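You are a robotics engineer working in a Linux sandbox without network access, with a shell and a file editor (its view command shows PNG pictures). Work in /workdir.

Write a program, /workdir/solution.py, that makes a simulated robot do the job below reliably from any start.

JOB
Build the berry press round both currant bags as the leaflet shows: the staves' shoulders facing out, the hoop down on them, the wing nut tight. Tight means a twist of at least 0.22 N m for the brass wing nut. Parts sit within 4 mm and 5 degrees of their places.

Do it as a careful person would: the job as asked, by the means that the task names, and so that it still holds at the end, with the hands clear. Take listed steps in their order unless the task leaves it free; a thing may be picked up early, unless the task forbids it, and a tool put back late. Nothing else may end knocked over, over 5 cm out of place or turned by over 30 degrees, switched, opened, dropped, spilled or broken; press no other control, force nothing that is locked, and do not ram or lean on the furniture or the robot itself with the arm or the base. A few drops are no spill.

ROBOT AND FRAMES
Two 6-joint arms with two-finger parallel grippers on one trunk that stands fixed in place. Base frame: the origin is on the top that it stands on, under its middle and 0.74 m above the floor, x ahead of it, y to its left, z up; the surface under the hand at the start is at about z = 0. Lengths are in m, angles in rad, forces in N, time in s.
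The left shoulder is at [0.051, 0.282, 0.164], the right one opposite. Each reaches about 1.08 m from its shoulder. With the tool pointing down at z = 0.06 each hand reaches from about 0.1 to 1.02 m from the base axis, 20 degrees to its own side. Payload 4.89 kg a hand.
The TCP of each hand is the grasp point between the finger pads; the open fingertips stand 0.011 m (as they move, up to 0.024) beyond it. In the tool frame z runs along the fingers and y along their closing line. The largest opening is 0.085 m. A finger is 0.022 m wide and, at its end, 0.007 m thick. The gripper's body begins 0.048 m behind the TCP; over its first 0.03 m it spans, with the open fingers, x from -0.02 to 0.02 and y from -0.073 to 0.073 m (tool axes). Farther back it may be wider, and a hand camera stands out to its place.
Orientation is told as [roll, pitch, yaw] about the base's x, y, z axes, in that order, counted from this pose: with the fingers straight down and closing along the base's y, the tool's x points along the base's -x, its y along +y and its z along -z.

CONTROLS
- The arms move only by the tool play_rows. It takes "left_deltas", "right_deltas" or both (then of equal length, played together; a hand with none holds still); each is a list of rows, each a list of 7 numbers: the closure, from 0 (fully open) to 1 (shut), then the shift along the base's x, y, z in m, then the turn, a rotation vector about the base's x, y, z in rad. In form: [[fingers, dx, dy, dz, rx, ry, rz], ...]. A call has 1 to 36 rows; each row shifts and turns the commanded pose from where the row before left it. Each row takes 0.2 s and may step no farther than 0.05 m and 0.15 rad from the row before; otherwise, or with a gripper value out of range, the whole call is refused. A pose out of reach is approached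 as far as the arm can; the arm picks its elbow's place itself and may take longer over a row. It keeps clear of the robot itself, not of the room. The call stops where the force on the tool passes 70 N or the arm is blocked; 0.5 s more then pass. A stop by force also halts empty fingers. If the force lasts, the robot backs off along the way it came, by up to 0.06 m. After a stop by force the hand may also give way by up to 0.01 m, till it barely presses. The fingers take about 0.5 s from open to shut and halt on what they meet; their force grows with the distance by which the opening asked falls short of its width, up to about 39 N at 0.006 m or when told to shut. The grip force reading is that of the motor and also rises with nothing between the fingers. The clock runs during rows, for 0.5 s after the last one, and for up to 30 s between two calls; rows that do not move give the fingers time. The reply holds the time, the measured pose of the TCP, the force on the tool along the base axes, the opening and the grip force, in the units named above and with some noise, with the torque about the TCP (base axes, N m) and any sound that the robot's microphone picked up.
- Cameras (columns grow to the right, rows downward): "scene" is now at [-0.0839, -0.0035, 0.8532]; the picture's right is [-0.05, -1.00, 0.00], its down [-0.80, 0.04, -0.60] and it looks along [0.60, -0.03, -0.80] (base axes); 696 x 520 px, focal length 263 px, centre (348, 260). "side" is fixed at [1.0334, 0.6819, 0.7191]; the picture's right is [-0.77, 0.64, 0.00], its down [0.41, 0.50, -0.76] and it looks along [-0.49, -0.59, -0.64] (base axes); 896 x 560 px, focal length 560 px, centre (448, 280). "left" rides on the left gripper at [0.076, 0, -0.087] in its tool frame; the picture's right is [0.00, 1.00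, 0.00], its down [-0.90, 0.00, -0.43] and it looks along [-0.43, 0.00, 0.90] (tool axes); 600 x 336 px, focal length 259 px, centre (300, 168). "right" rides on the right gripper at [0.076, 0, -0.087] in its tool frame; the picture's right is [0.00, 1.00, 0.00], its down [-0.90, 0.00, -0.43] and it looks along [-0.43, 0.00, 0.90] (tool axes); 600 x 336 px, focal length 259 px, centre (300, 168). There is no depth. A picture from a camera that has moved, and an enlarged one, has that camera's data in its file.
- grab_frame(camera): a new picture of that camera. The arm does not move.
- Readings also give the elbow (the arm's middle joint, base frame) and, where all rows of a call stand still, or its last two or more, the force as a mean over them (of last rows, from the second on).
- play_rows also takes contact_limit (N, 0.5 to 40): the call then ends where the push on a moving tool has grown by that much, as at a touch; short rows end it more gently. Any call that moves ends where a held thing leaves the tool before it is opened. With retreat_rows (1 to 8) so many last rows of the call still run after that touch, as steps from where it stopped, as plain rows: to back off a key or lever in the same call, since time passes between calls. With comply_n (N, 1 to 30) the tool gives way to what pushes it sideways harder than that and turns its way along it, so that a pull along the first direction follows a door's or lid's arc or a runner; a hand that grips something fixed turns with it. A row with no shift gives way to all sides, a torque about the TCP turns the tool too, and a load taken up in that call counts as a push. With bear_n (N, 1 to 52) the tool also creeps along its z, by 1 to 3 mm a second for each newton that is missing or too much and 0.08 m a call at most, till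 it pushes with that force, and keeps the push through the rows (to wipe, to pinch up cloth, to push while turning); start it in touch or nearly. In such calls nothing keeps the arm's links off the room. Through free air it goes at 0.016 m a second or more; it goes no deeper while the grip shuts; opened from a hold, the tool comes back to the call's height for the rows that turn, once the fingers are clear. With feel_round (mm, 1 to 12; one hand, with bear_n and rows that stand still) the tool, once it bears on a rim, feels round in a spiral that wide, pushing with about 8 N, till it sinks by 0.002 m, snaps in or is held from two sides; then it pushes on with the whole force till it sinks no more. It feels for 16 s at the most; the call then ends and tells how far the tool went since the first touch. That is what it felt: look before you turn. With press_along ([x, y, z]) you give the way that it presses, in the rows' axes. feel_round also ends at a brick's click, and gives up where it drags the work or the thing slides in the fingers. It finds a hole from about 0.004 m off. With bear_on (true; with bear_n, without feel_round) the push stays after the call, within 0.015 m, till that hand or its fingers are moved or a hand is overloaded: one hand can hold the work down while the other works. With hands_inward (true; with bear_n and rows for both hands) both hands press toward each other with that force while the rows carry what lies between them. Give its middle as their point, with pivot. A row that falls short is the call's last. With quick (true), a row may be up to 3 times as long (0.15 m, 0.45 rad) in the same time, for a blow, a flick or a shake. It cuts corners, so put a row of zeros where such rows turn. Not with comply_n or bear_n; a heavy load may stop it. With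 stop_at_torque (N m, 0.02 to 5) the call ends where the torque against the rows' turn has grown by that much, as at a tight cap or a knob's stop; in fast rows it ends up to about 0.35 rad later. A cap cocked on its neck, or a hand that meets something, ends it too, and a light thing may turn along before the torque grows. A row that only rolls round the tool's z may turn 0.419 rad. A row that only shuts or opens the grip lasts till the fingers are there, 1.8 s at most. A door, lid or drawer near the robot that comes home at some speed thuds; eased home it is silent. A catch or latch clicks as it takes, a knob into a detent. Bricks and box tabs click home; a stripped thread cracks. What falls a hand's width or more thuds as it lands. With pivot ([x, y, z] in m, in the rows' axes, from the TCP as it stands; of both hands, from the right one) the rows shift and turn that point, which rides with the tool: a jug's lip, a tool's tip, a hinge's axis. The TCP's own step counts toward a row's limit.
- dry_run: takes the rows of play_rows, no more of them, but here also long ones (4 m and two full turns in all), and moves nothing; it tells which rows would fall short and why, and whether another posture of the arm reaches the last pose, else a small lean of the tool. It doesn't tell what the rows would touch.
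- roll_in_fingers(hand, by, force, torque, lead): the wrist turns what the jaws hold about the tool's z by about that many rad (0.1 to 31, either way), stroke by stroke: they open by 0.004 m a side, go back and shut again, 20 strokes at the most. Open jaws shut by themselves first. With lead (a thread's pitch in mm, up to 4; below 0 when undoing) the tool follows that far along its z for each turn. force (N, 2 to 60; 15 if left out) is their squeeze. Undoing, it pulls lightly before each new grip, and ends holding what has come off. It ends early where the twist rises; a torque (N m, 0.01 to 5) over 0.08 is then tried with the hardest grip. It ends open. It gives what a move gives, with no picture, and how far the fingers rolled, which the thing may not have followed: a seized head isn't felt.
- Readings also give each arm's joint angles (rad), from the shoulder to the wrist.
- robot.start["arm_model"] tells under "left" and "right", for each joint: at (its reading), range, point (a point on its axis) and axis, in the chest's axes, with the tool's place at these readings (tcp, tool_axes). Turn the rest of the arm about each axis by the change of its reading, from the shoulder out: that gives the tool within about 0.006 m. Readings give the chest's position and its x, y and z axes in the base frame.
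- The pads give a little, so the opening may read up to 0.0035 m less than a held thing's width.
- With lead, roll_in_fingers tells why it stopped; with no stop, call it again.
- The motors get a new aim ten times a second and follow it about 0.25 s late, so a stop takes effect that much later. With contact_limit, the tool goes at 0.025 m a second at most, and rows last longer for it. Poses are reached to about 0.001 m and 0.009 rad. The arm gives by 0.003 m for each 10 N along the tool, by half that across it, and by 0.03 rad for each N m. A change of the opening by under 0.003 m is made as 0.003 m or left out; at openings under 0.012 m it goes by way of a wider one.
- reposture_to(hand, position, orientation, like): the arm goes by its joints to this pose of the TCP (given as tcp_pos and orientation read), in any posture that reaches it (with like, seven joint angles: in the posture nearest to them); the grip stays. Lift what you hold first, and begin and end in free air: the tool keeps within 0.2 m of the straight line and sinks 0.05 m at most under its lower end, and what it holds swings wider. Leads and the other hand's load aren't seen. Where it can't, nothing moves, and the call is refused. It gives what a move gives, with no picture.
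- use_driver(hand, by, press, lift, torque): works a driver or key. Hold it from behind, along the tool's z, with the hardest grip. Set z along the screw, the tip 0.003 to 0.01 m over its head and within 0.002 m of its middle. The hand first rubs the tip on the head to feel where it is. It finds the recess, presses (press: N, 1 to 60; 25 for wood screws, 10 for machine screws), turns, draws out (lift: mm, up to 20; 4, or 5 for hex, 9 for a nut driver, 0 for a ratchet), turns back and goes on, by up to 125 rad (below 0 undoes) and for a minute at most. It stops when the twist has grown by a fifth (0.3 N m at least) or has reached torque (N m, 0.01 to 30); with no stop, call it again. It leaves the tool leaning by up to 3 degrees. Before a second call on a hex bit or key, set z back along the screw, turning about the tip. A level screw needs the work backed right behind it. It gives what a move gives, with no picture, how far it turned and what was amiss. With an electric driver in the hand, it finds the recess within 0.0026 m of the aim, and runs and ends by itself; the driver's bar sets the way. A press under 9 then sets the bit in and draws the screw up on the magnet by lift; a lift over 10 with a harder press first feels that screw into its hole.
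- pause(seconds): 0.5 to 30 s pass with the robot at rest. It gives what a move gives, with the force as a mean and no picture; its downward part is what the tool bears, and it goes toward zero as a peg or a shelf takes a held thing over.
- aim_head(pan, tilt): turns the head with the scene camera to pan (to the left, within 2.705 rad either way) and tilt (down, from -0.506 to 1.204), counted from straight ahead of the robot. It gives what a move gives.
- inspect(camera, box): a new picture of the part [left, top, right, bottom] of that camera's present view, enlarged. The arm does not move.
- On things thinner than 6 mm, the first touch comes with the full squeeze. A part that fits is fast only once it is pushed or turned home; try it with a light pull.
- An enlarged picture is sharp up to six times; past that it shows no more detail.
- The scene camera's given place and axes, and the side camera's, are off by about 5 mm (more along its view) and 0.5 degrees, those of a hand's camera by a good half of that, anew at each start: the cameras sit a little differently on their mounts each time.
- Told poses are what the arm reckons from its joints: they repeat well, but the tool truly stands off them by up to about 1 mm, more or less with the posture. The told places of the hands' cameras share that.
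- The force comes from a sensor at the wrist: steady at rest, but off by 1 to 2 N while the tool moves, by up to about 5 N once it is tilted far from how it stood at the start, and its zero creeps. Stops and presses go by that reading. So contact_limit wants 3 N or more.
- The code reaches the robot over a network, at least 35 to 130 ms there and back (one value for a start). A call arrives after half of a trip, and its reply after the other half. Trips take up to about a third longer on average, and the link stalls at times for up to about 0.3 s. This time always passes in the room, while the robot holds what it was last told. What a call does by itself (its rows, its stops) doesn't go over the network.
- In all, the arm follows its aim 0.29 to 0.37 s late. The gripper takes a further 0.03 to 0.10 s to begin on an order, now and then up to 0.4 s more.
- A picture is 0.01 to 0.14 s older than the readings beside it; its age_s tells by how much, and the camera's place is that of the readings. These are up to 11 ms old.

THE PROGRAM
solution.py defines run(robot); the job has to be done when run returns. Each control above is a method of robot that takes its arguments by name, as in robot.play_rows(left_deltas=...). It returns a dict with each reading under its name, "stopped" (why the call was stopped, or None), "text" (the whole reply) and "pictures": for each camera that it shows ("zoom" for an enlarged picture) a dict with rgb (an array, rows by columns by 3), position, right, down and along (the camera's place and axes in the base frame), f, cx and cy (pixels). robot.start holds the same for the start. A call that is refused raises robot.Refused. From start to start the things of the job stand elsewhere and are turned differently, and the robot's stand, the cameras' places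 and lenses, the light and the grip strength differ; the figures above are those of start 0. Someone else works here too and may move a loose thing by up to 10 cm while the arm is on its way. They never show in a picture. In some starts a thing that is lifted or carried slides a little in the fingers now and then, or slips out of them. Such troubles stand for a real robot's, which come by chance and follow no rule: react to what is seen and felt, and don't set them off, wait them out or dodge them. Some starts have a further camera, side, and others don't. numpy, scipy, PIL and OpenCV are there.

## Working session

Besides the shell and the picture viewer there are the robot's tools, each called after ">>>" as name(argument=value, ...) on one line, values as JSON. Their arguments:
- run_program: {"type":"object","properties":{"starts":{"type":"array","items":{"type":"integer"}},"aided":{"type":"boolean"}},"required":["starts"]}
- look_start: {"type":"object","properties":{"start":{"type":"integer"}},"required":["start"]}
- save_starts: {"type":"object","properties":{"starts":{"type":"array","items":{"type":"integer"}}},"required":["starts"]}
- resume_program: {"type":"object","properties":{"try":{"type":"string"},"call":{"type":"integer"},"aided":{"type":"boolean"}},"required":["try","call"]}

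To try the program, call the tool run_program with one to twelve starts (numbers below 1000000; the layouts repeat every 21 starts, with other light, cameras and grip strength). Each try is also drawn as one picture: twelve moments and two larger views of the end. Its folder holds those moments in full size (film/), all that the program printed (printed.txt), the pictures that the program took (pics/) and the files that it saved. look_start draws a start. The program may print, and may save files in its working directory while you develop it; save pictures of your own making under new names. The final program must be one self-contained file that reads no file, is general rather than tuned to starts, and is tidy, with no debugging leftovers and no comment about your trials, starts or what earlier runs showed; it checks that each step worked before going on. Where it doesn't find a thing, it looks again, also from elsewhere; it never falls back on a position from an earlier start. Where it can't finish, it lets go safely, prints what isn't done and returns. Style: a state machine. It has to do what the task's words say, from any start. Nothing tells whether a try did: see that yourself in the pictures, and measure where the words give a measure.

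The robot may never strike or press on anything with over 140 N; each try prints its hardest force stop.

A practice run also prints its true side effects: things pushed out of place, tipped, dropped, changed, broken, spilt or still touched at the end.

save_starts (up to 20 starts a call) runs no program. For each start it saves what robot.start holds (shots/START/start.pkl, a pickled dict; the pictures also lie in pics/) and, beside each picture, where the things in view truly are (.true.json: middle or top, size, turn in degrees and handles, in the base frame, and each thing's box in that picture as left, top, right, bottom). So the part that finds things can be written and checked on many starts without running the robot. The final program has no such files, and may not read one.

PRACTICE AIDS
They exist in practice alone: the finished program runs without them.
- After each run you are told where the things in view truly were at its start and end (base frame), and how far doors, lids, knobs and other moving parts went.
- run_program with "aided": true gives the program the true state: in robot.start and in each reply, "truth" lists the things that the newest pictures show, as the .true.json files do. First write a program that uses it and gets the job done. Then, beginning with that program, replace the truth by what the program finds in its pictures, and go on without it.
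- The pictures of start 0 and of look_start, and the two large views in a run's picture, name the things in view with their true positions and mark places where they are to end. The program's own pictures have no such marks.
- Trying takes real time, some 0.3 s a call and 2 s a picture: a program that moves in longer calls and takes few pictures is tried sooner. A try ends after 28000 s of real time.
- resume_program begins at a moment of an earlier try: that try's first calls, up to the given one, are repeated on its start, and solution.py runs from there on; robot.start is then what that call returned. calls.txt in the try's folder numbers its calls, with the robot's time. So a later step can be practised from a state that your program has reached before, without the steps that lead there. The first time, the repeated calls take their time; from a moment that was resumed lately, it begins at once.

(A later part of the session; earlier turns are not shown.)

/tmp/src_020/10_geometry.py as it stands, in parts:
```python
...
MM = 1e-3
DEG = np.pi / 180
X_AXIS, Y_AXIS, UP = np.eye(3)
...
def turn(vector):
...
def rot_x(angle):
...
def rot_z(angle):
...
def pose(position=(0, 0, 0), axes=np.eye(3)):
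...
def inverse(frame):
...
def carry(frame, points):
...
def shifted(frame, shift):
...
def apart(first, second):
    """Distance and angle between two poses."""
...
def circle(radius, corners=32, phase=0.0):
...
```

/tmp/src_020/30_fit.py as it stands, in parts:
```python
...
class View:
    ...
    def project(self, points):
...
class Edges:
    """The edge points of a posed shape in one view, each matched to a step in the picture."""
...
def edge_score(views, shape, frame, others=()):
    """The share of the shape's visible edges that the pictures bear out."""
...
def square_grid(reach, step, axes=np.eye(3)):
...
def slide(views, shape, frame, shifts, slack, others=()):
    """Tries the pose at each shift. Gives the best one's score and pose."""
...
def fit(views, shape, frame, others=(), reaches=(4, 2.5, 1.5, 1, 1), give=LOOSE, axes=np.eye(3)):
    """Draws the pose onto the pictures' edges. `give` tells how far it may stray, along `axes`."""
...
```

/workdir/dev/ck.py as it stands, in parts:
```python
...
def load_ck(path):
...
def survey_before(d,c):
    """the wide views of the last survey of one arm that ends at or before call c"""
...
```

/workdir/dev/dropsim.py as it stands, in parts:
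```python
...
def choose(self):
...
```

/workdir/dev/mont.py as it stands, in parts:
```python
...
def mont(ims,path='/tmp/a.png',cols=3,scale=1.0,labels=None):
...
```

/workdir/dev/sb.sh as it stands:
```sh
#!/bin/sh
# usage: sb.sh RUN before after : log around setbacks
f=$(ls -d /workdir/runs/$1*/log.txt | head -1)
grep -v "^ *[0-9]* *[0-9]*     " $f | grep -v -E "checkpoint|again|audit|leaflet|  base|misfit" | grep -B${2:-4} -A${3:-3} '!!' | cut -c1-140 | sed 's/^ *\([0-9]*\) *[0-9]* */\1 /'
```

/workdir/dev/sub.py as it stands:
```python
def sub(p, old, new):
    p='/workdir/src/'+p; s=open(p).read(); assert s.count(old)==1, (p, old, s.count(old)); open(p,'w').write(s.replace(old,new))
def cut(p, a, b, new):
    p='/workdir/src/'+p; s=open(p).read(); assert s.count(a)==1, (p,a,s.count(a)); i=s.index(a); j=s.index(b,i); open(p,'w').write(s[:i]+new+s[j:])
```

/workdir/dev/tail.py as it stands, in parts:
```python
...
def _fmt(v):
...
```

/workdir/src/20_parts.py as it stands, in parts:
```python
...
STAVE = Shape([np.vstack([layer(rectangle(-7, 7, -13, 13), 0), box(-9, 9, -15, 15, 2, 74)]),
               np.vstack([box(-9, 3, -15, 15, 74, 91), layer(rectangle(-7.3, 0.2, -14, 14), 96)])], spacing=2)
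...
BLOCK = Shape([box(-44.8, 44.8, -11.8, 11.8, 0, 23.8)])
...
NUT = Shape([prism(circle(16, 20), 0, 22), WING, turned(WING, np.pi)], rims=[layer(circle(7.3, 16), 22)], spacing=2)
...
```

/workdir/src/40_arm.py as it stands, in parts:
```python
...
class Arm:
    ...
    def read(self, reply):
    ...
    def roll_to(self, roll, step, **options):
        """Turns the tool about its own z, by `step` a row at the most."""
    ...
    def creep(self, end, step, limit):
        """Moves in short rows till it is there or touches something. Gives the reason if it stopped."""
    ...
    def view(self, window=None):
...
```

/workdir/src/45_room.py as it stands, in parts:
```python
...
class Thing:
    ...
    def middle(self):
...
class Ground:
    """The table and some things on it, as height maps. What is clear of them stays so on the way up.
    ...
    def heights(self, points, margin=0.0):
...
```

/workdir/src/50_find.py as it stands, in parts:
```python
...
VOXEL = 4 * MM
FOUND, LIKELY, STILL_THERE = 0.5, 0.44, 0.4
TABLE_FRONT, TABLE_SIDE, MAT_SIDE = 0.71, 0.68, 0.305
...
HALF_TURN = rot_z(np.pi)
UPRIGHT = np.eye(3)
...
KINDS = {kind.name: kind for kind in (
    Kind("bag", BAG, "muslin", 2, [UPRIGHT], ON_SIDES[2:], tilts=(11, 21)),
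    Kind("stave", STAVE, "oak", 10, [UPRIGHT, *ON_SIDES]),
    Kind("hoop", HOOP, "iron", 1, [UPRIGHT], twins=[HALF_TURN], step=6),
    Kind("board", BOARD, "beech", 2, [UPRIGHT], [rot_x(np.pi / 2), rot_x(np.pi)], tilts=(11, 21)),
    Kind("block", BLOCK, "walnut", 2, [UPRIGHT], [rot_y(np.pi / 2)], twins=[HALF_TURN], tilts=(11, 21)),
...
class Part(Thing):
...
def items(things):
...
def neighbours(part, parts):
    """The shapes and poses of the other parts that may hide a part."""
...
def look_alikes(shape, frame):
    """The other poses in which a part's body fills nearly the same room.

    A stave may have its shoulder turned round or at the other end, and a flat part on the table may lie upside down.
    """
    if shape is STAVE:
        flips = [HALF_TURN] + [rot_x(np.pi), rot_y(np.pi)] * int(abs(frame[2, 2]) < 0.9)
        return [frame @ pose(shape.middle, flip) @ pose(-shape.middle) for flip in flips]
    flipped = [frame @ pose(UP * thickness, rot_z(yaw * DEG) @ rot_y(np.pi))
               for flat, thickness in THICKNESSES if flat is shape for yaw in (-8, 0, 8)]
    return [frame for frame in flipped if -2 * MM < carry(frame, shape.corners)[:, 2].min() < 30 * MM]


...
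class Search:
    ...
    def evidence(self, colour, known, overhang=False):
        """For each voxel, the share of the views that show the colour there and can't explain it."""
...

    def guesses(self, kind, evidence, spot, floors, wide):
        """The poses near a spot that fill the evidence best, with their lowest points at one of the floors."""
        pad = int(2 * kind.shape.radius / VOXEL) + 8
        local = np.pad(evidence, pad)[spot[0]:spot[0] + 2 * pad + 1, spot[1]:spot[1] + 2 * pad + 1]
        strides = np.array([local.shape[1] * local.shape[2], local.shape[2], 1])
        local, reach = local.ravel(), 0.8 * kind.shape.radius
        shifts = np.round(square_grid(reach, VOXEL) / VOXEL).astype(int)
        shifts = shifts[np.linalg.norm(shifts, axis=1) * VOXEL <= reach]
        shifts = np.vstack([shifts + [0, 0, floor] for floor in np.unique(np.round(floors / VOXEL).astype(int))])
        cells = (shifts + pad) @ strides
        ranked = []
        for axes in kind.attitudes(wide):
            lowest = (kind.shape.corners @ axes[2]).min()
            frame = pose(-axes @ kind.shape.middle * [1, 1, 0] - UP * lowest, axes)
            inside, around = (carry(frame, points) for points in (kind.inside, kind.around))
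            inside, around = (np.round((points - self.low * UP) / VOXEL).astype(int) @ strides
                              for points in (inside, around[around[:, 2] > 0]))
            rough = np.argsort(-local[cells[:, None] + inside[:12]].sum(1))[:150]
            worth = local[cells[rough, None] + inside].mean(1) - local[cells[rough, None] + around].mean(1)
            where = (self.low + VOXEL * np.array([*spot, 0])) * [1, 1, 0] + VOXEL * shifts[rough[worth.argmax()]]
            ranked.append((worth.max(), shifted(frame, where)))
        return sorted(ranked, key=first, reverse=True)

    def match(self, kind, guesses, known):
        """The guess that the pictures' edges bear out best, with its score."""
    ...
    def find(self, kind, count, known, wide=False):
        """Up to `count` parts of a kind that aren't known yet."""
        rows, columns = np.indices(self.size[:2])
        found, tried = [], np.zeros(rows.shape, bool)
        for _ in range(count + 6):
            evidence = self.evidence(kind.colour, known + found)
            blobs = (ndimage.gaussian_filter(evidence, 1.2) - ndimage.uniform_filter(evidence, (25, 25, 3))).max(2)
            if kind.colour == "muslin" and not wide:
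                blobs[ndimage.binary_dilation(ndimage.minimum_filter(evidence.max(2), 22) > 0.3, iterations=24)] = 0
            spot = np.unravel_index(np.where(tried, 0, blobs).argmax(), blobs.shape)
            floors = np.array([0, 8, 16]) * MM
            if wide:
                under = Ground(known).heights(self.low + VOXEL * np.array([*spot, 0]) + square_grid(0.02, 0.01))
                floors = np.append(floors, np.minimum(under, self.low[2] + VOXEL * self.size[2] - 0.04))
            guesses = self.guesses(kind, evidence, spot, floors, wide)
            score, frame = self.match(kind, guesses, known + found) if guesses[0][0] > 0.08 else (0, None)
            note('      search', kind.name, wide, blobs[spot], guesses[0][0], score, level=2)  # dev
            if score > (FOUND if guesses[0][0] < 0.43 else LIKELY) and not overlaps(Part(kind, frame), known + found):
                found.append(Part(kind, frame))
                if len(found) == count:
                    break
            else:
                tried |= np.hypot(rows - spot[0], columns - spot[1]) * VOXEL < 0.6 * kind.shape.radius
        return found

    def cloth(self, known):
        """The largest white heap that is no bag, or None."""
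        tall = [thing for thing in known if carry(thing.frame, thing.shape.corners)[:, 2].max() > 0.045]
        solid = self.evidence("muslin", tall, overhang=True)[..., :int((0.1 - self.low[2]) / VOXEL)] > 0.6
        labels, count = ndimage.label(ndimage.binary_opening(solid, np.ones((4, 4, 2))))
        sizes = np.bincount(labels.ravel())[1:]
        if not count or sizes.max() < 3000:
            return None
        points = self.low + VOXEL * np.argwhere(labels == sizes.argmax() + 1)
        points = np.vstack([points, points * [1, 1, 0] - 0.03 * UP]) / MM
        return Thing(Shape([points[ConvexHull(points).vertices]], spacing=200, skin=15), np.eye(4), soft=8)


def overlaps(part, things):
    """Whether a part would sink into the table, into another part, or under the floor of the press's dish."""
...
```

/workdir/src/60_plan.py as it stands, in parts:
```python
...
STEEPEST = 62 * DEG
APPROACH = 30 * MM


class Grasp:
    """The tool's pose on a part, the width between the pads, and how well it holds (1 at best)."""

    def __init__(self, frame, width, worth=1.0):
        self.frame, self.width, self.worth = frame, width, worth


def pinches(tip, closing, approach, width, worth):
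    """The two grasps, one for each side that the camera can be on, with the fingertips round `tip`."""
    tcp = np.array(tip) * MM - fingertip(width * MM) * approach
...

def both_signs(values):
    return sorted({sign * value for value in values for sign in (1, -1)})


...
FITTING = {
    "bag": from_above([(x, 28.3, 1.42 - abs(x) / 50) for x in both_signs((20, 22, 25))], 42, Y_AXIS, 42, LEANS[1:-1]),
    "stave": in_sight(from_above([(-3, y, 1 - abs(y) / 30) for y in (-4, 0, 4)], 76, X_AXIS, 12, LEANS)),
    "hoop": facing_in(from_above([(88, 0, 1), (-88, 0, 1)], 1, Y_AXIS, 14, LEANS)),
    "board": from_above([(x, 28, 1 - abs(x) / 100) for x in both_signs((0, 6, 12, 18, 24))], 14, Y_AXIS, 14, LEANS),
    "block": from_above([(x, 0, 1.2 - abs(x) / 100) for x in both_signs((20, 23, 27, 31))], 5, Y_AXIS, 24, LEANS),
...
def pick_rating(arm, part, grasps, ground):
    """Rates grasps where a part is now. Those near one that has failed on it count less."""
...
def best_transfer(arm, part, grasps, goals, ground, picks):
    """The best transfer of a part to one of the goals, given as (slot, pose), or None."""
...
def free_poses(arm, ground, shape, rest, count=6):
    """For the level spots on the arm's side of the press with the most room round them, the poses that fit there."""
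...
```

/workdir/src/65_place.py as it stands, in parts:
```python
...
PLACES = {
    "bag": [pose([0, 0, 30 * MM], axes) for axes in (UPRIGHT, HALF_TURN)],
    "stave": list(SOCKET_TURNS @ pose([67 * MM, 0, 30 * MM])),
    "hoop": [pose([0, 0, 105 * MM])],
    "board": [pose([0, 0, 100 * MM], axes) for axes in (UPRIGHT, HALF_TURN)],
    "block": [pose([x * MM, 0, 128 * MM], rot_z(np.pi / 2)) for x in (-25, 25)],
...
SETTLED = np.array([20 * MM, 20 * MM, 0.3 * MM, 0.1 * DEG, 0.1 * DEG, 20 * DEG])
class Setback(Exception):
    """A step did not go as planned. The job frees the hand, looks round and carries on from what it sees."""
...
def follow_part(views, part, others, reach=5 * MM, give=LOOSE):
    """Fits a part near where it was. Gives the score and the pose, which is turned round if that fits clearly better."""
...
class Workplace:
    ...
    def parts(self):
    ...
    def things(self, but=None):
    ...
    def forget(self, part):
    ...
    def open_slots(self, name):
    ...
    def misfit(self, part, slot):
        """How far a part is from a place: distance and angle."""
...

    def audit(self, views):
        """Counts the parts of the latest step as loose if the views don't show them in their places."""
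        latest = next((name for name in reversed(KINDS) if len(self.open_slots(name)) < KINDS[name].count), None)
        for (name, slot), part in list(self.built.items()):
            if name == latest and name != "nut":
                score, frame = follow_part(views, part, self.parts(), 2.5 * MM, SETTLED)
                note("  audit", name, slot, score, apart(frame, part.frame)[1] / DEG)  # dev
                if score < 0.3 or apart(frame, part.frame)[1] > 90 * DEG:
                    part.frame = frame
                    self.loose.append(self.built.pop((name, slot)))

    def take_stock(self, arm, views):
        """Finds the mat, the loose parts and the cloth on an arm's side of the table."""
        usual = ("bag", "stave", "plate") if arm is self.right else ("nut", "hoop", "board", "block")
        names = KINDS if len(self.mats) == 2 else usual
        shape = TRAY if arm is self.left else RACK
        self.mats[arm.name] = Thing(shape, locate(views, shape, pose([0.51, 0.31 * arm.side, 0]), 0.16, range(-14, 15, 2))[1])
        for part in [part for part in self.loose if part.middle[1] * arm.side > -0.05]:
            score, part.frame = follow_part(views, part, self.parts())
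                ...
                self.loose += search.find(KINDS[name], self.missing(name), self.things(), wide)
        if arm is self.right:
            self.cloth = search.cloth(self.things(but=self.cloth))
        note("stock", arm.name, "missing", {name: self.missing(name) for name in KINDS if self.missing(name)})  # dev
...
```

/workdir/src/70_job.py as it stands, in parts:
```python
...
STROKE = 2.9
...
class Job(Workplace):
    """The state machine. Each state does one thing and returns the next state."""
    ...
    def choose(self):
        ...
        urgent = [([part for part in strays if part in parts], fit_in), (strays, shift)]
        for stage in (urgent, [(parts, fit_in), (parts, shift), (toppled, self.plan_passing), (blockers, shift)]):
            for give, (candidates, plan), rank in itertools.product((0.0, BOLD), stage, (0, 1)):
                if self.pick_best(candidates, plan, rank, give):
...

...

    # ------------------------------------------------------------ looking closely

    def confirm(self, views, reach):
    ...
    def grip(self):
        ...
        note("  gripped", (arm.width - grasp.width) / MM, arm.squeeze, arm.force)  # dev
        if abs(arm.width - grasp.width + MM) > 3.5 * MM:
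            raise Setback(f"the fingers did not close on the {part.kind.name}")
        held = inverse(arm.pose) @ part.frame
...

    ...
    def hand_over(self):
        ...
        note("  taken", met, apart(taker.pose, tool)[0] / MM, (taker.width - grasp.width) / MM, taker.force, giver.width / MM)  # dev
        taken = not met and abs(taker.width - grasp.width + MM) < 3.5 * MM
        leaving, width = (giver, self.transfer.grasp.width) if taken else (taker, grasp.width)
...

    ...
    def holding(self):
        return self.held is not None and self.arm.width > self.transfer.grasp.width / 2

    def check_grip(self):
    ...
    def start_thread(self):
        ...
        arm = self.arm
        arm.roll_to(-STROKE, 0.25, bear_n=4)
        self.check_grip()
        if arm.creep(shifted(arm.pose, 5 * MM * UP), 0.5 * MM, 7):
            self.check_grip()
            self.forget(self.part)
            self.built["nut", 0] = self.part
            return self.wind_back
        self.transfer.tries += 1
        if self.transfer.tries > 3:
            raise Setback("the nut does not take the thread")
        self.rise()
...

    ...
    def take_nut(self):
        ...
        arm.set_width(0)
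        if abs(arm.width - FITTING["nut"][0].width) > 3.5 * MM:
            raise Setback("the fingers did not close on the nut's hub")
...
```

```bash
cd /workdir && cat > /tmp/p.py <<'EOF'
exec(open('/workdir/dev/sub.py').read())
# rolls among the look-alikes
cut('50_find.py', '    A stave may have its shoulder turned round', '    flipped = [frame @ pose(UP * thickness', '''    A stave may have its shoulder turned round, and one that lies may be rolled or end for end.
    A block may be rolled, and a flat part on the table may lie upside down.
    """
    if shape is STAVE or shape is BLOCK:
        rolled_staves = [rot_z(roll * DEG) @ flip for roll in range(0, 360, 30) for flip in (UPRIGHT, rot_x(np.pi))]
        turns = [rot_x(45 * DEG)] if shape is BLOCK else rolled_staves[1:] if abs(frame[2, 2]) < 0.9 else [HALF_TURN]
        return [frame @ pose(shape.middle, axes) @ pose(-shape.middle) for axes in turns]
''')
sub('50_find.py', "FOUND, LIKELY, STILL_THERE = 0.5, 0.44, 0.4", "SURE, FOUND, LIKELY, STILL_THERE = 0.64, 0.5, 0.44, 0.4")
cut('50_find.py', "            floors = np.array([0, 8, 16]) * MM\n", "            note('      search'", '''            guesses = self.guesses(kind, evidence, spot, known, wide)
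            score, frame = self.match(kind, guesses, known + found) if guesses[0][0] > 0.08 else (0, None)
''')
sub('50_find.py', '''    def guesses(self, kind, evidence, spot, floors, wide):
        """The poses near a spot that fill the evidence best, with their lowest points at one of the floors."""
''', '''    def guesses(self, kind, evidence, spot, known, wide):
        """The poses near a spot that fill the evidence best. A wide search also tries odd attitudes, and on top of things."""
        floors = np.array([0, 8, 16]) * MM
        if wide:
            under = Ground(known).heights(self.low + VOXEL * np.array([*spot, 0]) + square_grid(0.02, 0.01))
            floors = np.append(floors, np.minimum(under, self.low[2] + VOXEL * self.size[2] - 0.04))
''')
sub('50_find.py', '''    def cloth(self, known):''', '''    def reconsider(self, part, known):
        """Searches widely round a part that fits the views poorly, and takes a pose that fits clearly better."""
        score = edge_score(self.views, part.shape, part.frame, neighbours(part, [each for each in known if isinstance(each, Part)]))
        if score < SURE or part.failed_grasps:
            spot = np.clip(np.round((part.middle - self.low) / VOXEL).astype(int), 0, self.size - 1)[:2]
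            guesses = self.guesses(part.kind, self.evidence(part.kind.colour, known), spot, known, wide=True)
            other_score, frame = self.match(part.kind, guesses, known)
            note("  reconsider", part.kind.name, score, other_score, apart(frame, part.frame)[1] / DEG)  # dev
            if other_score > score + 0.05 and not overlaps(Part(part.kind, frame), known):
                part.frame = frame

    def cloth(self, known):''')
sub('65_place.py', '''        if arm is self.right:
            self.cloth =''', '''        for part in self.loose:
            if part.middle[1] * arm.side > -0.05:
                search.reconsider(part, self.things(but=part))
        if arm is self.right:
            self.cloth =''')
EOF
python3 /tmp/p.py && ./build.sh && cat > dev/stocktest.py <<'EOF'
"""usage: stocktest.py RUN_startS CALL : redo take_stock from the checkpoint before the survey ending at CALL"""
exec(open('/workdir/dev/ck.py').read())
import time
def note(*a,level=1):
    if a[0].strip() not in ('again',): print(" ".join(_fmt(v) for v in a))
ims=[]
def show(name,view,things,others=()):
    im=view.rgb.copy(); its=items(t for t in things if isinstance(t,Part))
    for shape,frame in its:
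        e=Edges(view,shape,frame,[o for o in its if o[1] is not frame])
        for u,v in view.project(carry(frame,e.own)): cv2.circle(im,(int(u*16),int(v*16)),10,(0,255,0),-1,cv2.LINE_AA,4)
    ims.append(im)
d='/workdir/runs/'+sys.argv[1]
for c in map(int,sys.argv[2:]):
    side,views=survey_before(d,c)
    ck=[b for b in sorted(glob.glob(d+'/ck*.pkl')) if int(os.path.basename(b)[2:6])<c]
    j=load_ck(ck[-1]); nxt=[b for b in sorted(glob.glob(d+'/ck*.pkl')) if int(os.path.basename(b)[2:6])>=c]
    before={id(p):p.frame for p in j.loose}
    t=time.time(); j.audit(views); j.take_stock(getattr(j,side),views); print(c,side,len(views),'t',round(time.time()-t,1))
    for p in j.loose:
        if id(p) not in before or apart(before[id(p)],p.frame)[0]>3*MM or apart(before[id(p)],p.frame)[1]>.1:
            note('   new',p.kind.name,p.middle,'x',p.frame[:3,0],'z',p.frame[:3,2],'low',carry(p.frame,p.shape.corners)[:,2].min()/MM)
mont(ims)
EOF
python3 dev/stocktest.py 030_start33 251 624 842 990
```

```text
2335 solution.py
  audit stave 0 0.706 0.0708
  audit stave 9 0.694 0.0739
  audit stave 2 0.729 0.282
      search stave False 0.643 0.503 0.376
      search stave False 0.635 0.519 0.848
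      search stave False 0.62 0.503 0.376
      search stave False 0.406 0.503 0.376
      search stave False 0.255 0.311 0.386
      search stave False 0.231 0.1 0.352
      search stave False 0.231 0.0766 0
      search stave False 0.221 0.474 0.336
      search stave True 0.648 0.565 0.802
stock right missing {}
251 right 5 t 18.1
   new stave [0.405 -0.211 0.028] x [-0.6 -0 0.8] z [-0 -1 -0] low 11.7
   new stave [0.443 -0.126 0.043] x [1 -0.1 0.1] z [0.023 0.761 0.648] low 0.835
  audit stave 0 0.784 0.0302
  audit stave 9 0.803 0.154
  audit stave 2 0.793 0.261
  audit stave 1 0.801 0.18
  audit stave 8 0.759 0.105
  audit stave 7 0.783 0.0866
  audit stave 3 0.774 0.389
  audit stave 4 0.763 0.127
  audit stave 6 0.809 0.15
stock right missing {}
624 right 5 t 5.5
   new stave [0.404 -0.21 0.028] x [-0.621 -0.002 0.784] z [0 -1 -0] low 11.2
  audit stave 0 0.727 0.275
  audit stave 9 0.823 0.134
  audit stave 2 0.797 0.418
  audit stave 1 0.777 0.597
  audit stave 8 0.778 0.0333
  audit stave 7 0.807 0.0451
  audit stave 3 0.77 0.361
  audit stave 4 0.774 0.299
  audit stave 6 0.808 0.157
  reconsider stave 0.62 0.789 11.7
stock right missing {}
842 right 5 t 7.2
   new stave [0.4 -0.207 0.025] x [-1 -0 -0] z [0 -1 -0] low 9.48
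  audit stave 0 0.754 0.38
  audit stave 9 0.832 0.0992
  audit stave 2 0.837 0.276
  audit stave 1 0.799 0.551
  audit stave 8 0.789 0.126
  audit stave 7 0.825 0.173
  audit stave 3 0.777 0.268
  audit stave 4 0.783 0.304
  audit stave 6 0.842 0.206
  reconsider stave 0.675 0.818 6.97
stock right missing {}
990 right 5 t 7.1
   new stave [0.396 -0.207 0.024] x [-1 -0 0] z [0 -1 0] low 9.12
```

```bash
cd /workdir && cat dev/dropsim.py; cat > /tmp/t.py <<'EOF'
exec(open('/workdir/dev/ck.py').read())
def checkpoint(*a): pass
import time
j=load_ck('/workdir/runs/030_start33/ck0586.pkl')
p=next(p for p in j.loose if p.kind.name=='stave')
for roll in (0,10,20,30,38,45,52,60,70,90,130,142):
    x=np.array([-np.cos(roll*DEG),0,np.sin(roll*DEG)]); z=np.array([0,-1.,0]); axes=np.column_stack([x,np.cross(z,x),z])
    p.frame=pose(np.array([0.405 if 20<roll%180<160 else 0.402,-0.211,0.028 if 20<roll<160 else .0235])-axes@STAVE.middle,axes)
    t=time.time()
    try: j.choose(); tl=p.frame@j.transfer.grasp.frame; note('   roll',roll,'w',j.transfer.grasp.width,'approach',tl[:3,2],'closing',tl[:3,1],'goal z',j.transfer.goal[:3,2],time.time()-t)
    except Setback as e: print(roll,e)
EOF
python3 /tmp/t.py
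```

```text
import sys; args=sys.argv[1:]; sys.argv=['x']; __name__='t'
exec(open('/workdir/dev/plansim.py').read())
rng=np.random.default_rng(int(args[0]))
def stable(kind):
    sh=kind.shape; cloud=rng.uniform(sh.corners.min(0),sh.corners.max(0),(200000,3)); com=cloud[sh.distance(cloud)<0].mean(0)
    hull=Solid(sh.corners); out=[]
    for pl in hull.planes:
        foot=com-(com@pl[:3]+pl[3])*pl[:3]
        others=hull.planes[np.abs(hull.planes-pl).max(1)>1e-6]
        if (others[:,:3]@foot+others[:,3]).max()<-1e-6:
            on=hull.corners[np.abs(hull.corners@pl[:3]+pl[3])<1e-6]; R=levelling(-pl[:3]) if pl[2]<0.999 else rot_x(np.pi)
            h2=ConvexHull((on@R.T)[:,:2]); edge=-(h2.equations[:,:2]@(R@foot)[:2]+h2.equations[:,2]).max(); h=-(com@pl[:3]+pl[3])
            out.append((np.arctan2(edge,h),R))
    return [(a,R) for a,R in out if a>7*DEG]
_step=step
def step(job):
    t=time.time(); s=_step(job); tr,p,A=job.transfer,job.part,job.arm; B=A.other
    if tr.onward:
        s=s.replace('>','H'); B.pose=B.parking; A.width=tr.grasp.width
        A.pose=shifted(job.pick@tr.grasp.frame,0.02*UP); job.held=inverse(tr.grasp.frame)
        def go(arm,end):
            r=route(arm,job.ground(),arm.pose,end,job.points(arm)); arm.pose=end; return '+' if r else '!'
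        s+=go(A,tr.goal@tr.grasp.frame); B.width=tr.onward.width+.016; s+=go(B,tr.goal@tr.onward.frame@DRAWN_BACK)
        B.pose=tr.goal@tr.onward.frame; A.pose=A.pose@DRAWN_BACK; job.arm=B; job.held=inverse(tr.onward.frame); s+=go(A,A.parking)
        d=set_down(B,p,[tr.onward],IN_HAND,job.things(but=p))
        s+=go(B,job.raised(B,d.goal@tr.onward.frame)) if d else 'NOSPOT'
        if d: p.frame=d.goal
        job.held=None; s+=f"(w{tr.grasp.width/MM:.0f}/{tr.onward.width/MM:.0f} g{min(hand_gap(tr.grasp,tr.onward),.03)/MM:.0f} {time.time()-t:.0f}s)"
    return s
_choose=Job.choose
def choose(self):
    r=_choose(self); self.pick=self.part.frame; return r
Job.choose=choose
for name in args[2:]:
    kind=KINDS[name]; job=fresh('023',int(args[1]))
    for n in KINDS:
        if n==name: break
        for slot in job.open_slots(n):
            p=next(p for p in job.loose if p.kind.name==n); job.forget(p); p.frame=job.base.frame@PLACES[n][slot]; job.built[n,slot]=p
    for slot in job.open_slots(name)[1:]:
        p=next(p for p in job.loose if p.kind.name==name); job.forget(p); p.frame=job.base.frame@PLACES[name][slot]; job.built[name,slot]=p
    p=next(p for p in job.loose if p.kind.name==name); job.forget(p); loose0=[(q,q.frame) for q in job.loose]; built0=dict(job.built)
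    side=-1 if name in('bag','stave','plate') else 1
    seen=[]
    for a,R in stable(kind):
        if R[2,2]>0.99 or any(abs(R[2,2]-s[2])<0.02 and abs(abs(R[2,0])-abs(s[0]))<0.3 and abs(R[2,1]-s[1])<0.5 for s in seen): continue
        seen.append(R[2]); res=[]
        for trial in range(3):
            job.loose=[q for q,f in loose0]; job.built=dict(built0); job.transfers=0; job.leaflet_aside=1
            for q,f in loose0: q.frame=f; q.parked=False
            g=Ground(job.things())
            for _ in range(400):
                f=shifted(standing(kind.shape,rot_z(rng.uniform(0,6.3))@R),[rng.uniform(0.33,0.62),job.base.frame[1,3]+side*rng.uniform(0.1,0.45),0])
                h=g.heights(carry(f,kind.shape.skin))
                if np.ptp(h)<MM and h.max()<0.01: break
            p=Part(kind,shifted(f,UP*h.max())); job.loose.append(p); out=[]
            try:
                while job.open_slots(name) and len(out)<8: out.append(step(job))
            except Setback as e: out.append('FAIL')
            res.append(f"({f[0,3]:.2f},{f[1,3]:.2f}) "+' '.join(out))
        print(name,'up',R[2].round(2),'stab',round(a/DEG),' | '.join(res),flush=True)
== stave None right [0.402 -0.211 0.024] merit 0.454 16 10 give 0 t 1065.3
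   roll 0 w 0.018 approach [0 0 -1] closing [-1 0 0] goal z [0 1 0] 1.58
== stave None right [0.402 -0.211 0.024] merit 0.454 16 10 give 0.002 t 1065.3
   roll 10 w 0.018 approach [-0.2 0 -1] closing [-1 0 0.2] goal z [0 1 0] 1.77
20 no stave can be reached
== stave None right [0.405 -0.211 0.028] merit 0.321 16 10 give 0 t 1065.3
   roll 30 w 0.018 approach [-0.5 0 -0.9] closing [-0.9 0 0.5] goal z [0 1 0] 1.24
== stave None right [0.405 -0.211 0.028] merit 0.321 16 10 give 0.002 t 1065.3
   roll 38 w 0.018 approach [-0.616 0 -0.788] closing [-0.788 0 0.616] goal z [0 1 0] 1.49
45 no stave can be reached
52 no stave can be reached
60 no stave can be reached
== stave None right [0.405 -0.211 0.028] merit 0.3 16 10 give 0 t 1065.3
   roll 70 w 0.03 approach [0.3 0.3 -0.9] closing [-0.9 0 -0.3] goal z [-1 0 0] 1.25
== stave None right [0.405 -0.211 0.028] merit 0.581 16 10 give 0 t 1065.3
   roll 90 w 0.03 approach [0 0.5 -0.9] closing [-1 0 -0] goal z [0 0 1] 3.68
== stave None right [0.405 -0.211 0.028] merit 0.31 16 10 give 0 t 1065.3
   roll 130 w 0.03 approach [-0.643 0 -0.766] closing [-0.766 0 0.643] goal z [-1 0 0] 1.3
== stave None right [0.405 -0.211 0.028] merit 0.31 3 10 give 0.002 t 1065.3
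   roll 142 w 0.03 approach [-0.788 0 -0.616] closing [-0.616 0 0.788] goal z [-1 0 0] 1.52
```

```bash
cd /workdir && grep -h "left the tool" runs/0{23,29,30}_start*/log.txt | grep -v '!!' | sed 's/.* w /w /' | cut -c1-40 | sort | uniq -c; grep -h "left the tool" -A3 runs/030_start30/log.txt | cut -c1-170 | head -20; dev/sb.sh 030_start30 5 3 | head -50
```

```text
      2 w 0 stopped in row 11 (right hand): the 
      1 w 0 stopped in row 14 (left hand): the h
      2 w 0 stopped in row 14 (right hand): the 
      1 w 0 stopped in row 17 (left hand): the h
      1 w 0 stopped in row 22 (left hand): the h
      1 w 0 stopped in row 4 (right hand): the h
      2 w 0 stopped in row 5 (left hand): the he
      4 w 0 stopped in row 6 (right hand): the h
      2 w 0 stopped in row 7 (left hand): the he
      1 w 0 stopped in row 8 (right hand): the h
      1 w 34.3 stopped in row 3 (right hand): th
 409   669     right 24 {} at [540.2 -401.5 83.7] roll -1.5 F [1.3 0.8 -0.7] T [-0.13 0.17 -0.06] w 0 stopped in row 6 (right hand): the held thing left the tool; the com
 409   669 !! Setback the right arm did not arrive: stopped in row 6 (right hand): the held thing left the tool; the commanded pose is now the measured one
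 410   670     right 3 {} at [540.1 -401.9 83.9] roll -1.5 F [1.2 0.6 0.1] T [-0.06 0.15 -0.05] w 8 None
 411   671     right 9 {'contact_limit': 15} at [539.7 -401.9 123.5] roll -1.5 F [1.2 1.1 -0.1] T [-0.14 0.14 -0.05] w 8 None
 412   673 leaflet 0.784 [0.277 0.006] 5.32
--
 539   879     left 35 {} at [516.8 90.9 192.8] roll -0.402 F [0.1 -0.8 0.4] T [0.06 -0.02 0] w 0 stopped in row 5 (left hand): the held thing left the tool; the commande
 539   879 !! Setback the left arm did not arrive: stopped in row 5 (left hand): the held thing left the tool; the commanded pose is now the measured one
 540   880     left 3 {} at [516.8 90.9 193.1] roll -0.401 F [-0.1 -0.9 0.3] T [0.11 -0.04 -0.01] w 8 None
 541   881     left 9 {'contact_limit': 15} at [516.8 91 232.4] roll -0.401 F [0.2 -0.9 0] T [0.1 -0.01 -0.01] w 8 None
 542   882 leaflet 0.781 [0.277 0.005] 5.32
--
 697  1094     right 6 {'contact_limit': 20} at [639.0 -241.8 55.5] roll -0.203 F [1.2 0.8 0.1] T [-0.12 0.15 -0.02] w 0 stopped in row 6 (right hand): the held thing lef
 697  1094 !! Setback the plate did not come up
 698  1095     right 3 {} at [639.0 -241.7 55.4] roll -0.204 F [1.1 0.7 0] T [-0.09 0.14 -0.02] w 8 None
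 699  1096     right 9 {'contact_limit': 15} at [638.8 -241.5 95.4] roll -0.204 F [1.8 0.9 0.1] T [-0.12 0.23 -0.06] w 8 None
116 == bag 0 right [0.55 -0.474 0.044] merit 0.135 16 3 give 0 t 207.8
119 seen 0.581 newest 0.581 [0.042 0.25 -0.185] 0.915 tilt 0.243 z 9.26
122 seen 0.679 newest 0.697 [-0.195 -0.192 -0.684] 0.397 tilt 0.539 z 8.32
125 gripped 0.2 24.7 [0.5 0.9 0.5]
129 in hand 0.548 0.605 [-4 1.3 0.9] [1.1 2.8 2.6] 41.4
129 !! Setback the bag has slid in the fingers
132 in hand 0.669 0.658 [0.4 0.2 1.3] [-0 0.679 -0.122] 41.4
135 lowered [-0.321 -0.275 0.762] [-0.4 -0.2 -2] [0.01 -0.01 0.03] True
141 seen 0.682 newest 0.616 [-0.9 -0.1 0.6] 0.608 tilt 0.602 z 8.06
 --
398 seen 0.784 newest 0.736 [-0.239 -0.081 0.429] 0.262 tilt 0.0745 z 30.4
398 == stave None right [0.541 -0.399 0.024] merit 0.918 16 10 give 0 t 767.8
401 seen 0.918 newest 0.918 [0.419 -0.061 -0.029] 0.0917 tilt 90 z 8.84
404 seen 0.915 newest 0.851 [-0.217 -0.428 -0.527] 0.118 tilt 90 z 8.31
407 gripped -0.1 24.9 [1.4 1.2 1.4]
409 !! Setback the right arm did not arrive: stopped in row 6 (right hand): the held thing left the tool; the commanded pose is now t
438 stock right missing {}
438 == stave None right [0.54 -0.401 0.024] merit 0.918 16 10 give 0 t 818.6
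441 seen 0.912 newest 0.912 [0.086 -0.085 -0.022] 0.208 tilt 90.1 z 8.86
 --
527 seen 0.844 newest 0.795 [-0.344 -0.072 0.346] 0.137 tilt 0.0781 z 30.3
527 == hoop 0 left [0.455 0.158 0.025] merit 0.852 16 10 give 0 t 158.2
531 seen 0.833 newest 0.833 [0.231 -0.134 0.247] 0.392 tilt 0.64 z 16
534 seen 0.86 newest 0.85 [-0.036 0.013 0.427] 0.273 tilt 0.465 z 16.7
537 gripped 0.1 24.3 [0.1 -0.7 0.7]
539 !! Setback the left arm did not arrive: stopped in row 5 (left hand): the held thing left the tool; the commanded pose is now the
568 stock left missing {}
568 == hoop 0 left [0.458 0.148 0.024] merit 0.991 16 10 give 0 t 1057.7
571 seen 0.789 newest 0.789 [-0.669 -0.306 0.616] 1.08 tilt 6.26 z 8.5
 --
686 seen 0.77 newest 0.799 [-0.278 0.113 0.356] 0.282 tilt 0.18 z 128.3
686 == plate 0 right [0.64 -0.248 0.015] merit 1.01 16 10 give 0 t 1016.3
690 seen 0.838 newest 0.838 [-0.066 -0.28 -0.057] 0.134 tilt 17.3 z 0.707
693 seen 0.835 newest 0.801 [0.007 -0.126 -0.279] 0.0937 tilt 17.3 z 0.499
696 gripped -0.6 25.1 [1.3 0.9 1.1]
697 !! Setback the plate did not come up
716 no route right [0.633 -0.25 0.386]
716 no route right [0.531 0.012 0.4]
716 stock right missing {}
```

```bash
cd /workdir && grep -h "w 34.3 stopped in row 3" -B3 -A10 runs/0{23,29,30}_start*/log.txt | cut -c1-190; grep -l "w 34.3 stopped in row 3" runs/0{23,29,30}_start*/log.txt
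```

```text
 233   385 checkpoint  1
 233   400 == stave None right [0.528 -0.278 0.057] merit 1.14 16 10 give 0 t 405.2
 234   406     right 3 {} at [561.1 -340.2 75] roll 0.0191 F [3 2.9 14.4] T [-0.13 0.23 0.1] w 35.3 None
 235   407     right 23 {} at [559.5 -341.4 125.1] roll 0.0214 F [1.1 -0.5 1.2] T [0.05 0.04 -0.05] w 34.3 stopped in row 3 (right hand): the held thing left the tool; the commanded pose is 
 235   407 !! Setback the right arm did not arrive: stopped in row 3 (right hand): the held thing left the tool; the commanded pose is now the measured one
 236   408     right 9 {'contact_limit': 15} at [559.6 -341.2 164.9] roll 0.0211 F [1 0.4 0.4] T [-0.04 0.11 0.02] w 34.3 None
 237   410 leaflet 0.817 [0.269 0.009] 4.32
 238   411     right 10 {} at [530.4 -451.0 389.6] roll 0.322 F [0.6 -0.1 0.9] T [-0.01 0.05 0] w 34.1 None
 239   412     right 3 {} at [530.5 -451.0 389.5] roll 0.322 F [0.6 -0.6 0.8] T [0.05 0.06 -0.04] w 84.7 None
 244   415     right 10 {} at [420.2 -248.5 402.6] roll -0.233 F [1.5 -1 1] T [0.14 0.18 -0.07] w 84.7 None
 249   418     right 7 {} at [530.9 -221.6 390.7] roll -0.249 F [1.3 0 1] T [-0.01 0.1 -0.02] w 84.7 None
 253   421 no route right [0.633 -0.25 0.386]
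 253   421 no route right [0.531 0.012 0.4]
 253   421   base 0.846 [0.368 0.246 -0.659] 0.00277
runs/023_start23/log.txt
```

```bash
cd /workdir && cat > /tmp/p.py <<'EOF'
exec(open('/workdir/dev/sub.py').read())
cut('70_job.py', '''        arm.roll_to(-STROKE, 0.25, bear_n=4)
''', '''        self.transfer.tries += 1
        if self.transfer.tries > 3:''', '''        arm.roll_to(-STROKE, 0.25, bear_n=4)
        self.check_grip()
        seated = arm.pose
        arm.creep(shifted(seated, 5 * MM * UP), 0.5 * MM, 7)
        self.check_grip()
        if apart(arm.pose, seated)[0] < 2.5 * MM:
            self.forget(self.part)
            self.built["nut", 0] = self.part
            return self.wind_back
''')
cut('65_place.py', '    def audit(self, views):', '    def take_stock', '''    def find_nut_on_spindle(self, views):
        """Counts the nut as built in if it sits on the spindle, at any height and turn."""
        place, heights = self.base.frame @ PLACES["nut"][0], np.outer(np.arange(-2, 18) * MM, UP)
        frame = max((slide(views, NUT, place @ pose(axes=rot_z(angle * DEG)), heights, MM) for angle in range(0, 180, 5)), key=first)[1]
        frame = fit(views, NUT, frame, reaches=(2, 1.5, 1), give=SETTLED)
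        note("  nut on spindle", edge_score(views, NUT, frame), (frame - place)[:3, 3] / MM)  # dev
        if edge_score(views, NUT, frame) > FOUND:
            self.loose = [part for part in self.loose if part.shape is not NUT]
            self.built["nut", 0] = Part(KINDS["nut"], frame)

    def audit(self, views):
        """Counts the parts of the latest step as loose if the views don't show them in their places."""
        if not self.open_slots("plate"):
            self.find_nut_on_spindle(views)
        latest = next((name for name in reversed(KINDS) if len(self.open_slots(name)) < KINDS[name].count), None)
        for (name, slot), part in list(self.built.items()):
            if name == latest and name != "nut":
                score, frame = follow_part(views, part, self.parts(), 2.5 * MM, SETTLED)
                distance, angle = self.misfit(Part(part.kind, frame), slot)
                note("  audit", name, slot, score, distance / MM, angle / DEG)  # dev
                if score < 0.3 or distance > 4 * MM or angle > 5 * DEG:
                    part.frame = frame
                    self.loose.append(self.built.pop((name, slot)))

''')
sub('60_plan.py', '''    """The tool's pose on a part, the width between the pads, and how well it holds (1 at best)."""

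    def __init__(self, frame, width, worth=1.0):
        self.frame, self.width, self.worth = frame, width, worth
''', '''    """The tool's pose on a part, the width between the pads, and how well it holds (1 at best).

    The fingers may close by `play` more than that width.
    """

    def __init__(self, frame, width, worth=1.0, play=4.5 * MM):
        self.frame, self.width, self.worth, self.play = frame, width, worth, play
''')
sub('60_plan.py', '''def both_signs(values):''', '''def rough_grasps(part):
    """Grasps from above across a part as it lies, whatever edges they meet. The squeeze may turn the part."""
    skin, grasps = (carry(part.frame, part.shape.skin) - part.middle) / MM, []
    for yaw, lean, aside, bite in itertools.product(range(0, 180, 10), (-30, 0, 30), (-24, -12, 0, 12, 24), (9, 15, 21, 27)):
        closing = rot_z(yaw * DEG)[1]
        approach = turn(closing * lean * DEG) @ -UP
        axes = np.column_stack([np.cross(closing, approach), closing, approach])
        strip = (skin @ axes)[np.abs(skin @ axes[:, 0] - aside) < 11]
        depths = strip[:, 2] - strip[:, 2].min(initial=np.inf)
        gripped = strip[depths < bite - 2, 1]
        if len(gripped) and np.ptp(gripped) < 60:
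            width, tip = np.ptp(gripped), [aside, (gripped.min() + gripped.max()) / 2, strip[:, 2].min() + bite]
            worth = (width / np.ptp(strip[:, 1])) ** 4 * np.exp(bite / 40 - width / 30 - abs(aside) / 40 - abs(lean) / 100)
            grasps += pinches(part.middle / MM + axes @ tip, closing, approach, np.ceil(width), worth)
    grasps = sorted(grasps, key=lambda grasp: -grasp.worth)[:600]
    return [Grasp(inverse(part.frame) @ grasp.frame, grasp.width, grasp.worth, grasp.width - 2 * MM) for grasp in grasps]


def both_signs(values):''')
sub('70_job.py', '''        if abs(arm.width - grasp.width + MM) > 3.5 * MM:
            raise Setback(f"the fingers did not close on the {part.kind.name}")''', '''        if not grasp.closed_at(arm.width):
            raise Setback(f"the fingers did not close on the {part.kind.name}")''')
sub('70_job.py', "taken = not met and abs(taker.width - grasp.width + MM) < 3.5 * MM", "taken = not met and grasp.closed_at(taker.width)")
sub('70_job.py', 'if abs(arm.width - FITTING["nut"][0].width) > 3.5 * MM:', 'if not FITTING["nut"][0].closed_at(arm.width):')
sub('60_plan.py', '''        self.frame, self.width, self.worth, self.play = frame, width, worth, play
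''', '''        self.frame, self.width, self.worth, self.play = frame, width, worth, play

    def closed_at(self, width):
        """Whether fingers that halt at a width have the part."""
        return max(self.width - self.play, THINNEST) < width < self.width + 2.5 * MM
''')
sub('60_plan.py', "APPROACH = 30 * MM\n", "APPROACH = 30 * MM\nTHINNEST = 1.5 * MM\n")
sub('70_job.py', "self.arm.width > self.transfer.grasp.width / 2", "self.arm.width > THINNEST")
sub('70_job.py', '''        for stage in (urgent, [(parts, fit_in), (parts, shift), (toppled, self.plan_passing), (blockers, shift)]):
''', '''        usual = [(parts, fit_in), (parts, shift), (toppled, self.plan_passing), (blockers, shift)]
        for stage in (urgent, usual, [(strays + toppled, self.plan_plucking)]):
''')
sub('70_job.py', '''    # ------------------------------------------------------------ looking closely
''', '''    def plan_plucking(self, arm, part, give):
        """A transfer to a free spot, for a part that lies so that the fingers cannot meet its faces."""
        grasps, things = rough_grasps(part), self.things(but=part)
        picks, ground = pick_rating(arm, part, grasps, Ground(things, give)), Ground(things)
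        spots = free_poses(arm, ground, part.shape, part.frame[:3, :3], 2) if picks[0].any() else ()
        return best_transfer(arm, part, grasps, [(None, goal) for goals in spots for goal in goals[::2]], ground, picks)

    # ------------------------------------------------------------ looking closely
''')
EOF
python3 /tmp/p.py && ./build.sh && grep -h gripped runs/0{29,30}_start*/log.txt | awk '{print int($4+100.5)-100}' | sort -n | uniq -c | tr '\n' ';'; grep -h "taken" runs/02[5-8]*/log.txt | cut -c1-100; python3 /tmp/t.py
```

```text
2384 solution.py
      3 -12;      6 -11;      2 -10;      1 -7;      6 -2;     32 -1;    270 0;      8 1;1158  1593   taken None 0.567 0.9 [-2.2 -1.1 1.5] 30.5
 620   210   taken None 0.916 0 [-2.3 -0.6 1.5] 47.9
 843   500   taken None 0.641 -1.5 [1.3 0.7 0.8] 36.1
 964   629   taken None 0.341 0.9 [0.1 0.2 1.2] 22.1
 660   204   taken None 0.65 0.1 [1.8 0.3 0] 48
 765   359   taken None 0.362 -1.6 [-2.6 4.2 3.2] 36.1
 822   442   taken None 0.504 0.4 [0.4 -2 -0.7] 30.4
== stave None right [0.402 -0.211 0.024] merit 0.454 16 10 give 0 t 1065.3
   roll 0 w 0.018 approach [0 0 -1] closing [-1 0 0] goal z [0 1 0] 1.72
== stave None right [0.402 -0.211 0.024] merit 0.454 16 10 give 0.002 t 1065.3
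   roll 10 w 0.018 approach [-0.2 0 -1] closing [-1 0 0.2] goal z [0 1 0] 1.87
== stave None right [0.402 -0.211 0.024] merit 0.221 16 10 give 0 t 1065.3
   roll 20 w 0.022 approach [0 0 -1] closing [1 0 -0] goal z [0 -1 0] 7.44
== stave None right [0.405 -0.211 0.028] merit 0.321 16 10 give 0 t 1065.3
   roll 30 w 0.018 approach [-0.5 0 -0.9] closing [-0.9 0 0.5] goal z [0 1 0] 1.24
== stave None right [0.405 -0.211 0.028] merit 0.321 16 10 give 0.002 t 1065.3
   roll 38 w 0.018 approach [-0.616 0 -0.788] closing [-0.788 0 0.616] goal z [0 1 0] 1.43
== stave None right [0.405 -0.211 0.028] merit 0.302 16 10 give 0 t 1065.3
   roll 45 w 0.03 approach [0 0 -1] closing [1 0 -0] goal z [0 -1 0] 9.98
== stave None right [0.405 -0.211 0.028] merit 0.322 16 10 give 0 t 1065.3
   roll 52 w 0.035 approach [0 0 -1] closing [1 0 -0] goal z [0 -1 0] 8.98
== stave None right [0.405 -0.211 0.028] merit 0.313 16 10 give 0 t 1065.3
   roll 60 w 0.035 approach [0 -0.5 -0.9] closing [-1 -0 0] goal z [0 -1 0] 10.6
== stave None right [0.405 -0.211 0.028] merit 0.3 16 10 give 0 t 1065.3
   roll 70 w 0.03 approach [0.3 0.3 -0.9] closing [-0.9 0 -0.3] goal z [-1 0 0] 1.29
== stave None right [0.405 -0.211 0.028] merit 0.581 16 10 give 0 t 1065.3
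   roll 90 w 0.03 approach [0 0.5 -0.9] closing [-1 0 -0] goal z [0 0 1] 3.89
== stave None right [0.405 -0.211 0.028] merit 0.31 16 10 give 0 t 1065.3
   roll 130 w 0.03 approach [-0.643 0 -0.766] closing [-0.766 0 0.643] goal z [-1 0 0] 1.34
== stave None right [0.405 -0.211 0.028] merit 0.31 3 10 give 0.002 t 1065.3
   roll 142 w 0.03 approach [-0.788 0 -0.616] closing [-0.616 0 0.788] goal z [-1 0 0] 1.61
```

```bash
cd /workdir && cat dev/exp_topple.py | head -20; ls runs/030_start31/ck05* runs/030_start33/ck058*; cat > dev/resume.txt <<'EOF'
/workdir/runs/030_start33/ck0586.pkl survey
/workdir/runs/030_start31/ck0579nut.pkl recover
EOF
cat > dev/exp.py <<'EOF'
_start=start
def _patch():
    pass
if "start31" in os.getcwd():
    _rec=Job.recover
    def recover(self):
        Job.recover=_rec
        self.left.read(self.robot.start); self.right.read(self.robot.start)
        return _rec(self)
    Job.recover=recover
if "start33" in os.getcwd():
    _shift=Job.plan_shifting
    def plan_shifting(self,arm,part,give):
        return None if abs(part.frame[2,0])>0.3 and abs(part.frame[2,1])>0.3 else _shift(self,arm,part,give)
    Job.plan_shifting=plan_shifting
    _choose=Job.choose
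    def choose(self):
        return _choose(self) if self.open_slots("stave") else None
    Job.choose=choose
EOF
```

```text
_choose = Job.choose
TOPPLE = ["board", "plate", "nut"]
def plan_topple(self, arm, part, give):
    grasps, things = SHIFTING[part.kind.name], self.things(but=part)
    picks = pick_rating(arm, part, grasps, Ground(things, give)); ground = Ground(things)
    for lean in (118, -118, 110, -110, 104, -104, 98, -98):
        rest = rot_y(lean * DEG)
        merit = picks[0] * suit(grasps, rest); merit[np.argsort(-merit)[40:]] = 0
        for goals in free_poses(arm, ground, part.shape, rot_x(np.pi), 3) if merit.any() else ():
            spot = carry(goals[0], part.shape.middle) * [1, 1, 0] + UP * carry(goals[0], part.shape.corners)[:, 2].min()
            goals = [(None, shifted(standing(part.shape, rot_z(y * DEG) @ rest), spot)) for y in range(0, 360, 30)]
            transfer = best_transfer(arm, part, grasps, goals, ground, (merit, picks[1]))
            if transfer: return transfer
def choose(self):
    while TOPPLE:
        parts = [p for p in self.loose if p.kind.name == TOPPLE[0]]
        if self.part is not None and self.part.kind.name == TOPPLE[0] and self.part.parked:
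            TOPPLE.pop(0); self.setbacks = 0; continue
        for give, rank in itertools.product((0.0, BOLD), (0, 1)):
            if self.pick_best(parts, lambda *a: plan_topple(self, *a), rank, give):
runs/030_start31/ck0514.pkl
runs/030_start31/ck0537.pkl
runs/030_start31/ck0562.pkl
runs/030_start31/ck0579nut.pkl
runs/030_start33/ck0586.pkl
```

>>> resume_program(try="030_start33", call=586)

```text
start 33: the program ran to its end; ended at 1312 s after 142 calls; force stops 0; side effects: none; picture: runs/031_start33/film.png
truly, at the start (base frame, m): red press base middle [0.472, 0.0, 0.099], turned 90.0 degrees; oak press stave middle [0.444, -0.126, 0.042], turned -6.0 degrees; oak press stave middle [0.606, -0.432, 0.056], turned -123.0 degrees; oak press stave middle [0.314, -0.268, 0.009], turned -67.0 degrees; oak press stave middle [0.402, -0.249, 0.056], turned 180.0 degrees; oak press stave middle [0.402, -0.193, 0.056], turned 180.0 degrees; oak press stave middle [0.494, -0.444, 0.056], turned -177.0 degrees; oak press stave middle [0.658, -0.104, 0.009], turned -151.0 degrees; oak press stave middle [0.467, -0.305, 0.056], turned 0.0 degrees; oak press stave middle [0.352, -0.175, 0.048], turned -58.0 degrees; oak press stave middle [0.355, -0.223, 0.048], turned 66.0 degrees; muslin currant bag middle [0.546, -0.235, 0.043], turned 90.0 degrees; half-round press board middle [0.593, 0.461, 0.021], turned -80.0 degrees; dark press block middle [0.367, 0.438, 0.019], turned -91.0 degrees; muslin currant bag middle [0.55, -0.375, 0.043], turned -90.0 degrees; half-round press board middle [0.648, 0.225, 0.022], turned 119.0 degrees
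truly, at the end (base frame, m): red press base middle [0.472, 0.0, 0.099], turned 90.0 degrees; oak press stave middle [0.525, -0.021, 0.078], turned -18.0 degrees; oak press stave middle [0.526, 0.02, 0.078], turned 18.0 degrees; oak press stave middle [0.423, -0.054, 0.078], turned -125.0 degrees; oak press stave middle [0.462, -0.067, 0.078], turned -90.0 degrees; oak press stave middle [0.462, 0.067, 0.078], turned 90.0 degrees; oak press stave middle [0.501, -0.054, 0.078], turned -54.0 degrees; oak press stave middle [0.399, -0.021, 0.078], turned -162.0 degrees; oak press stave middle [0.423, 0.054, 0.078], turned 126.0 degrees; oak press stave middle [0.501, 0.055, 0.078], turned 53.0 degrees; oak press stave middle [0.399, 0.021, 0.078], turned 162.0 degrees; muslin currant bag middle [0.431, 0.001, 0.065], turned 92.0 degrees; half-round press board middle [0.593, 0.461, 0.021], turned -80.0 degrees; dark press block middle [0.367, 0.438, 0.019], turned -91.0 degrees; muslin currant bag middle [0.492, 0.001, 0.065], turned -91.0 degrees; half-round press board middle [0.648, 0.225, 0.022], turned 119.0 degrees
!! Setback the right arm did not arrive: stopped in row 15 (right hand): the held thing left the tool; the commanded pose is now the measured one
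```

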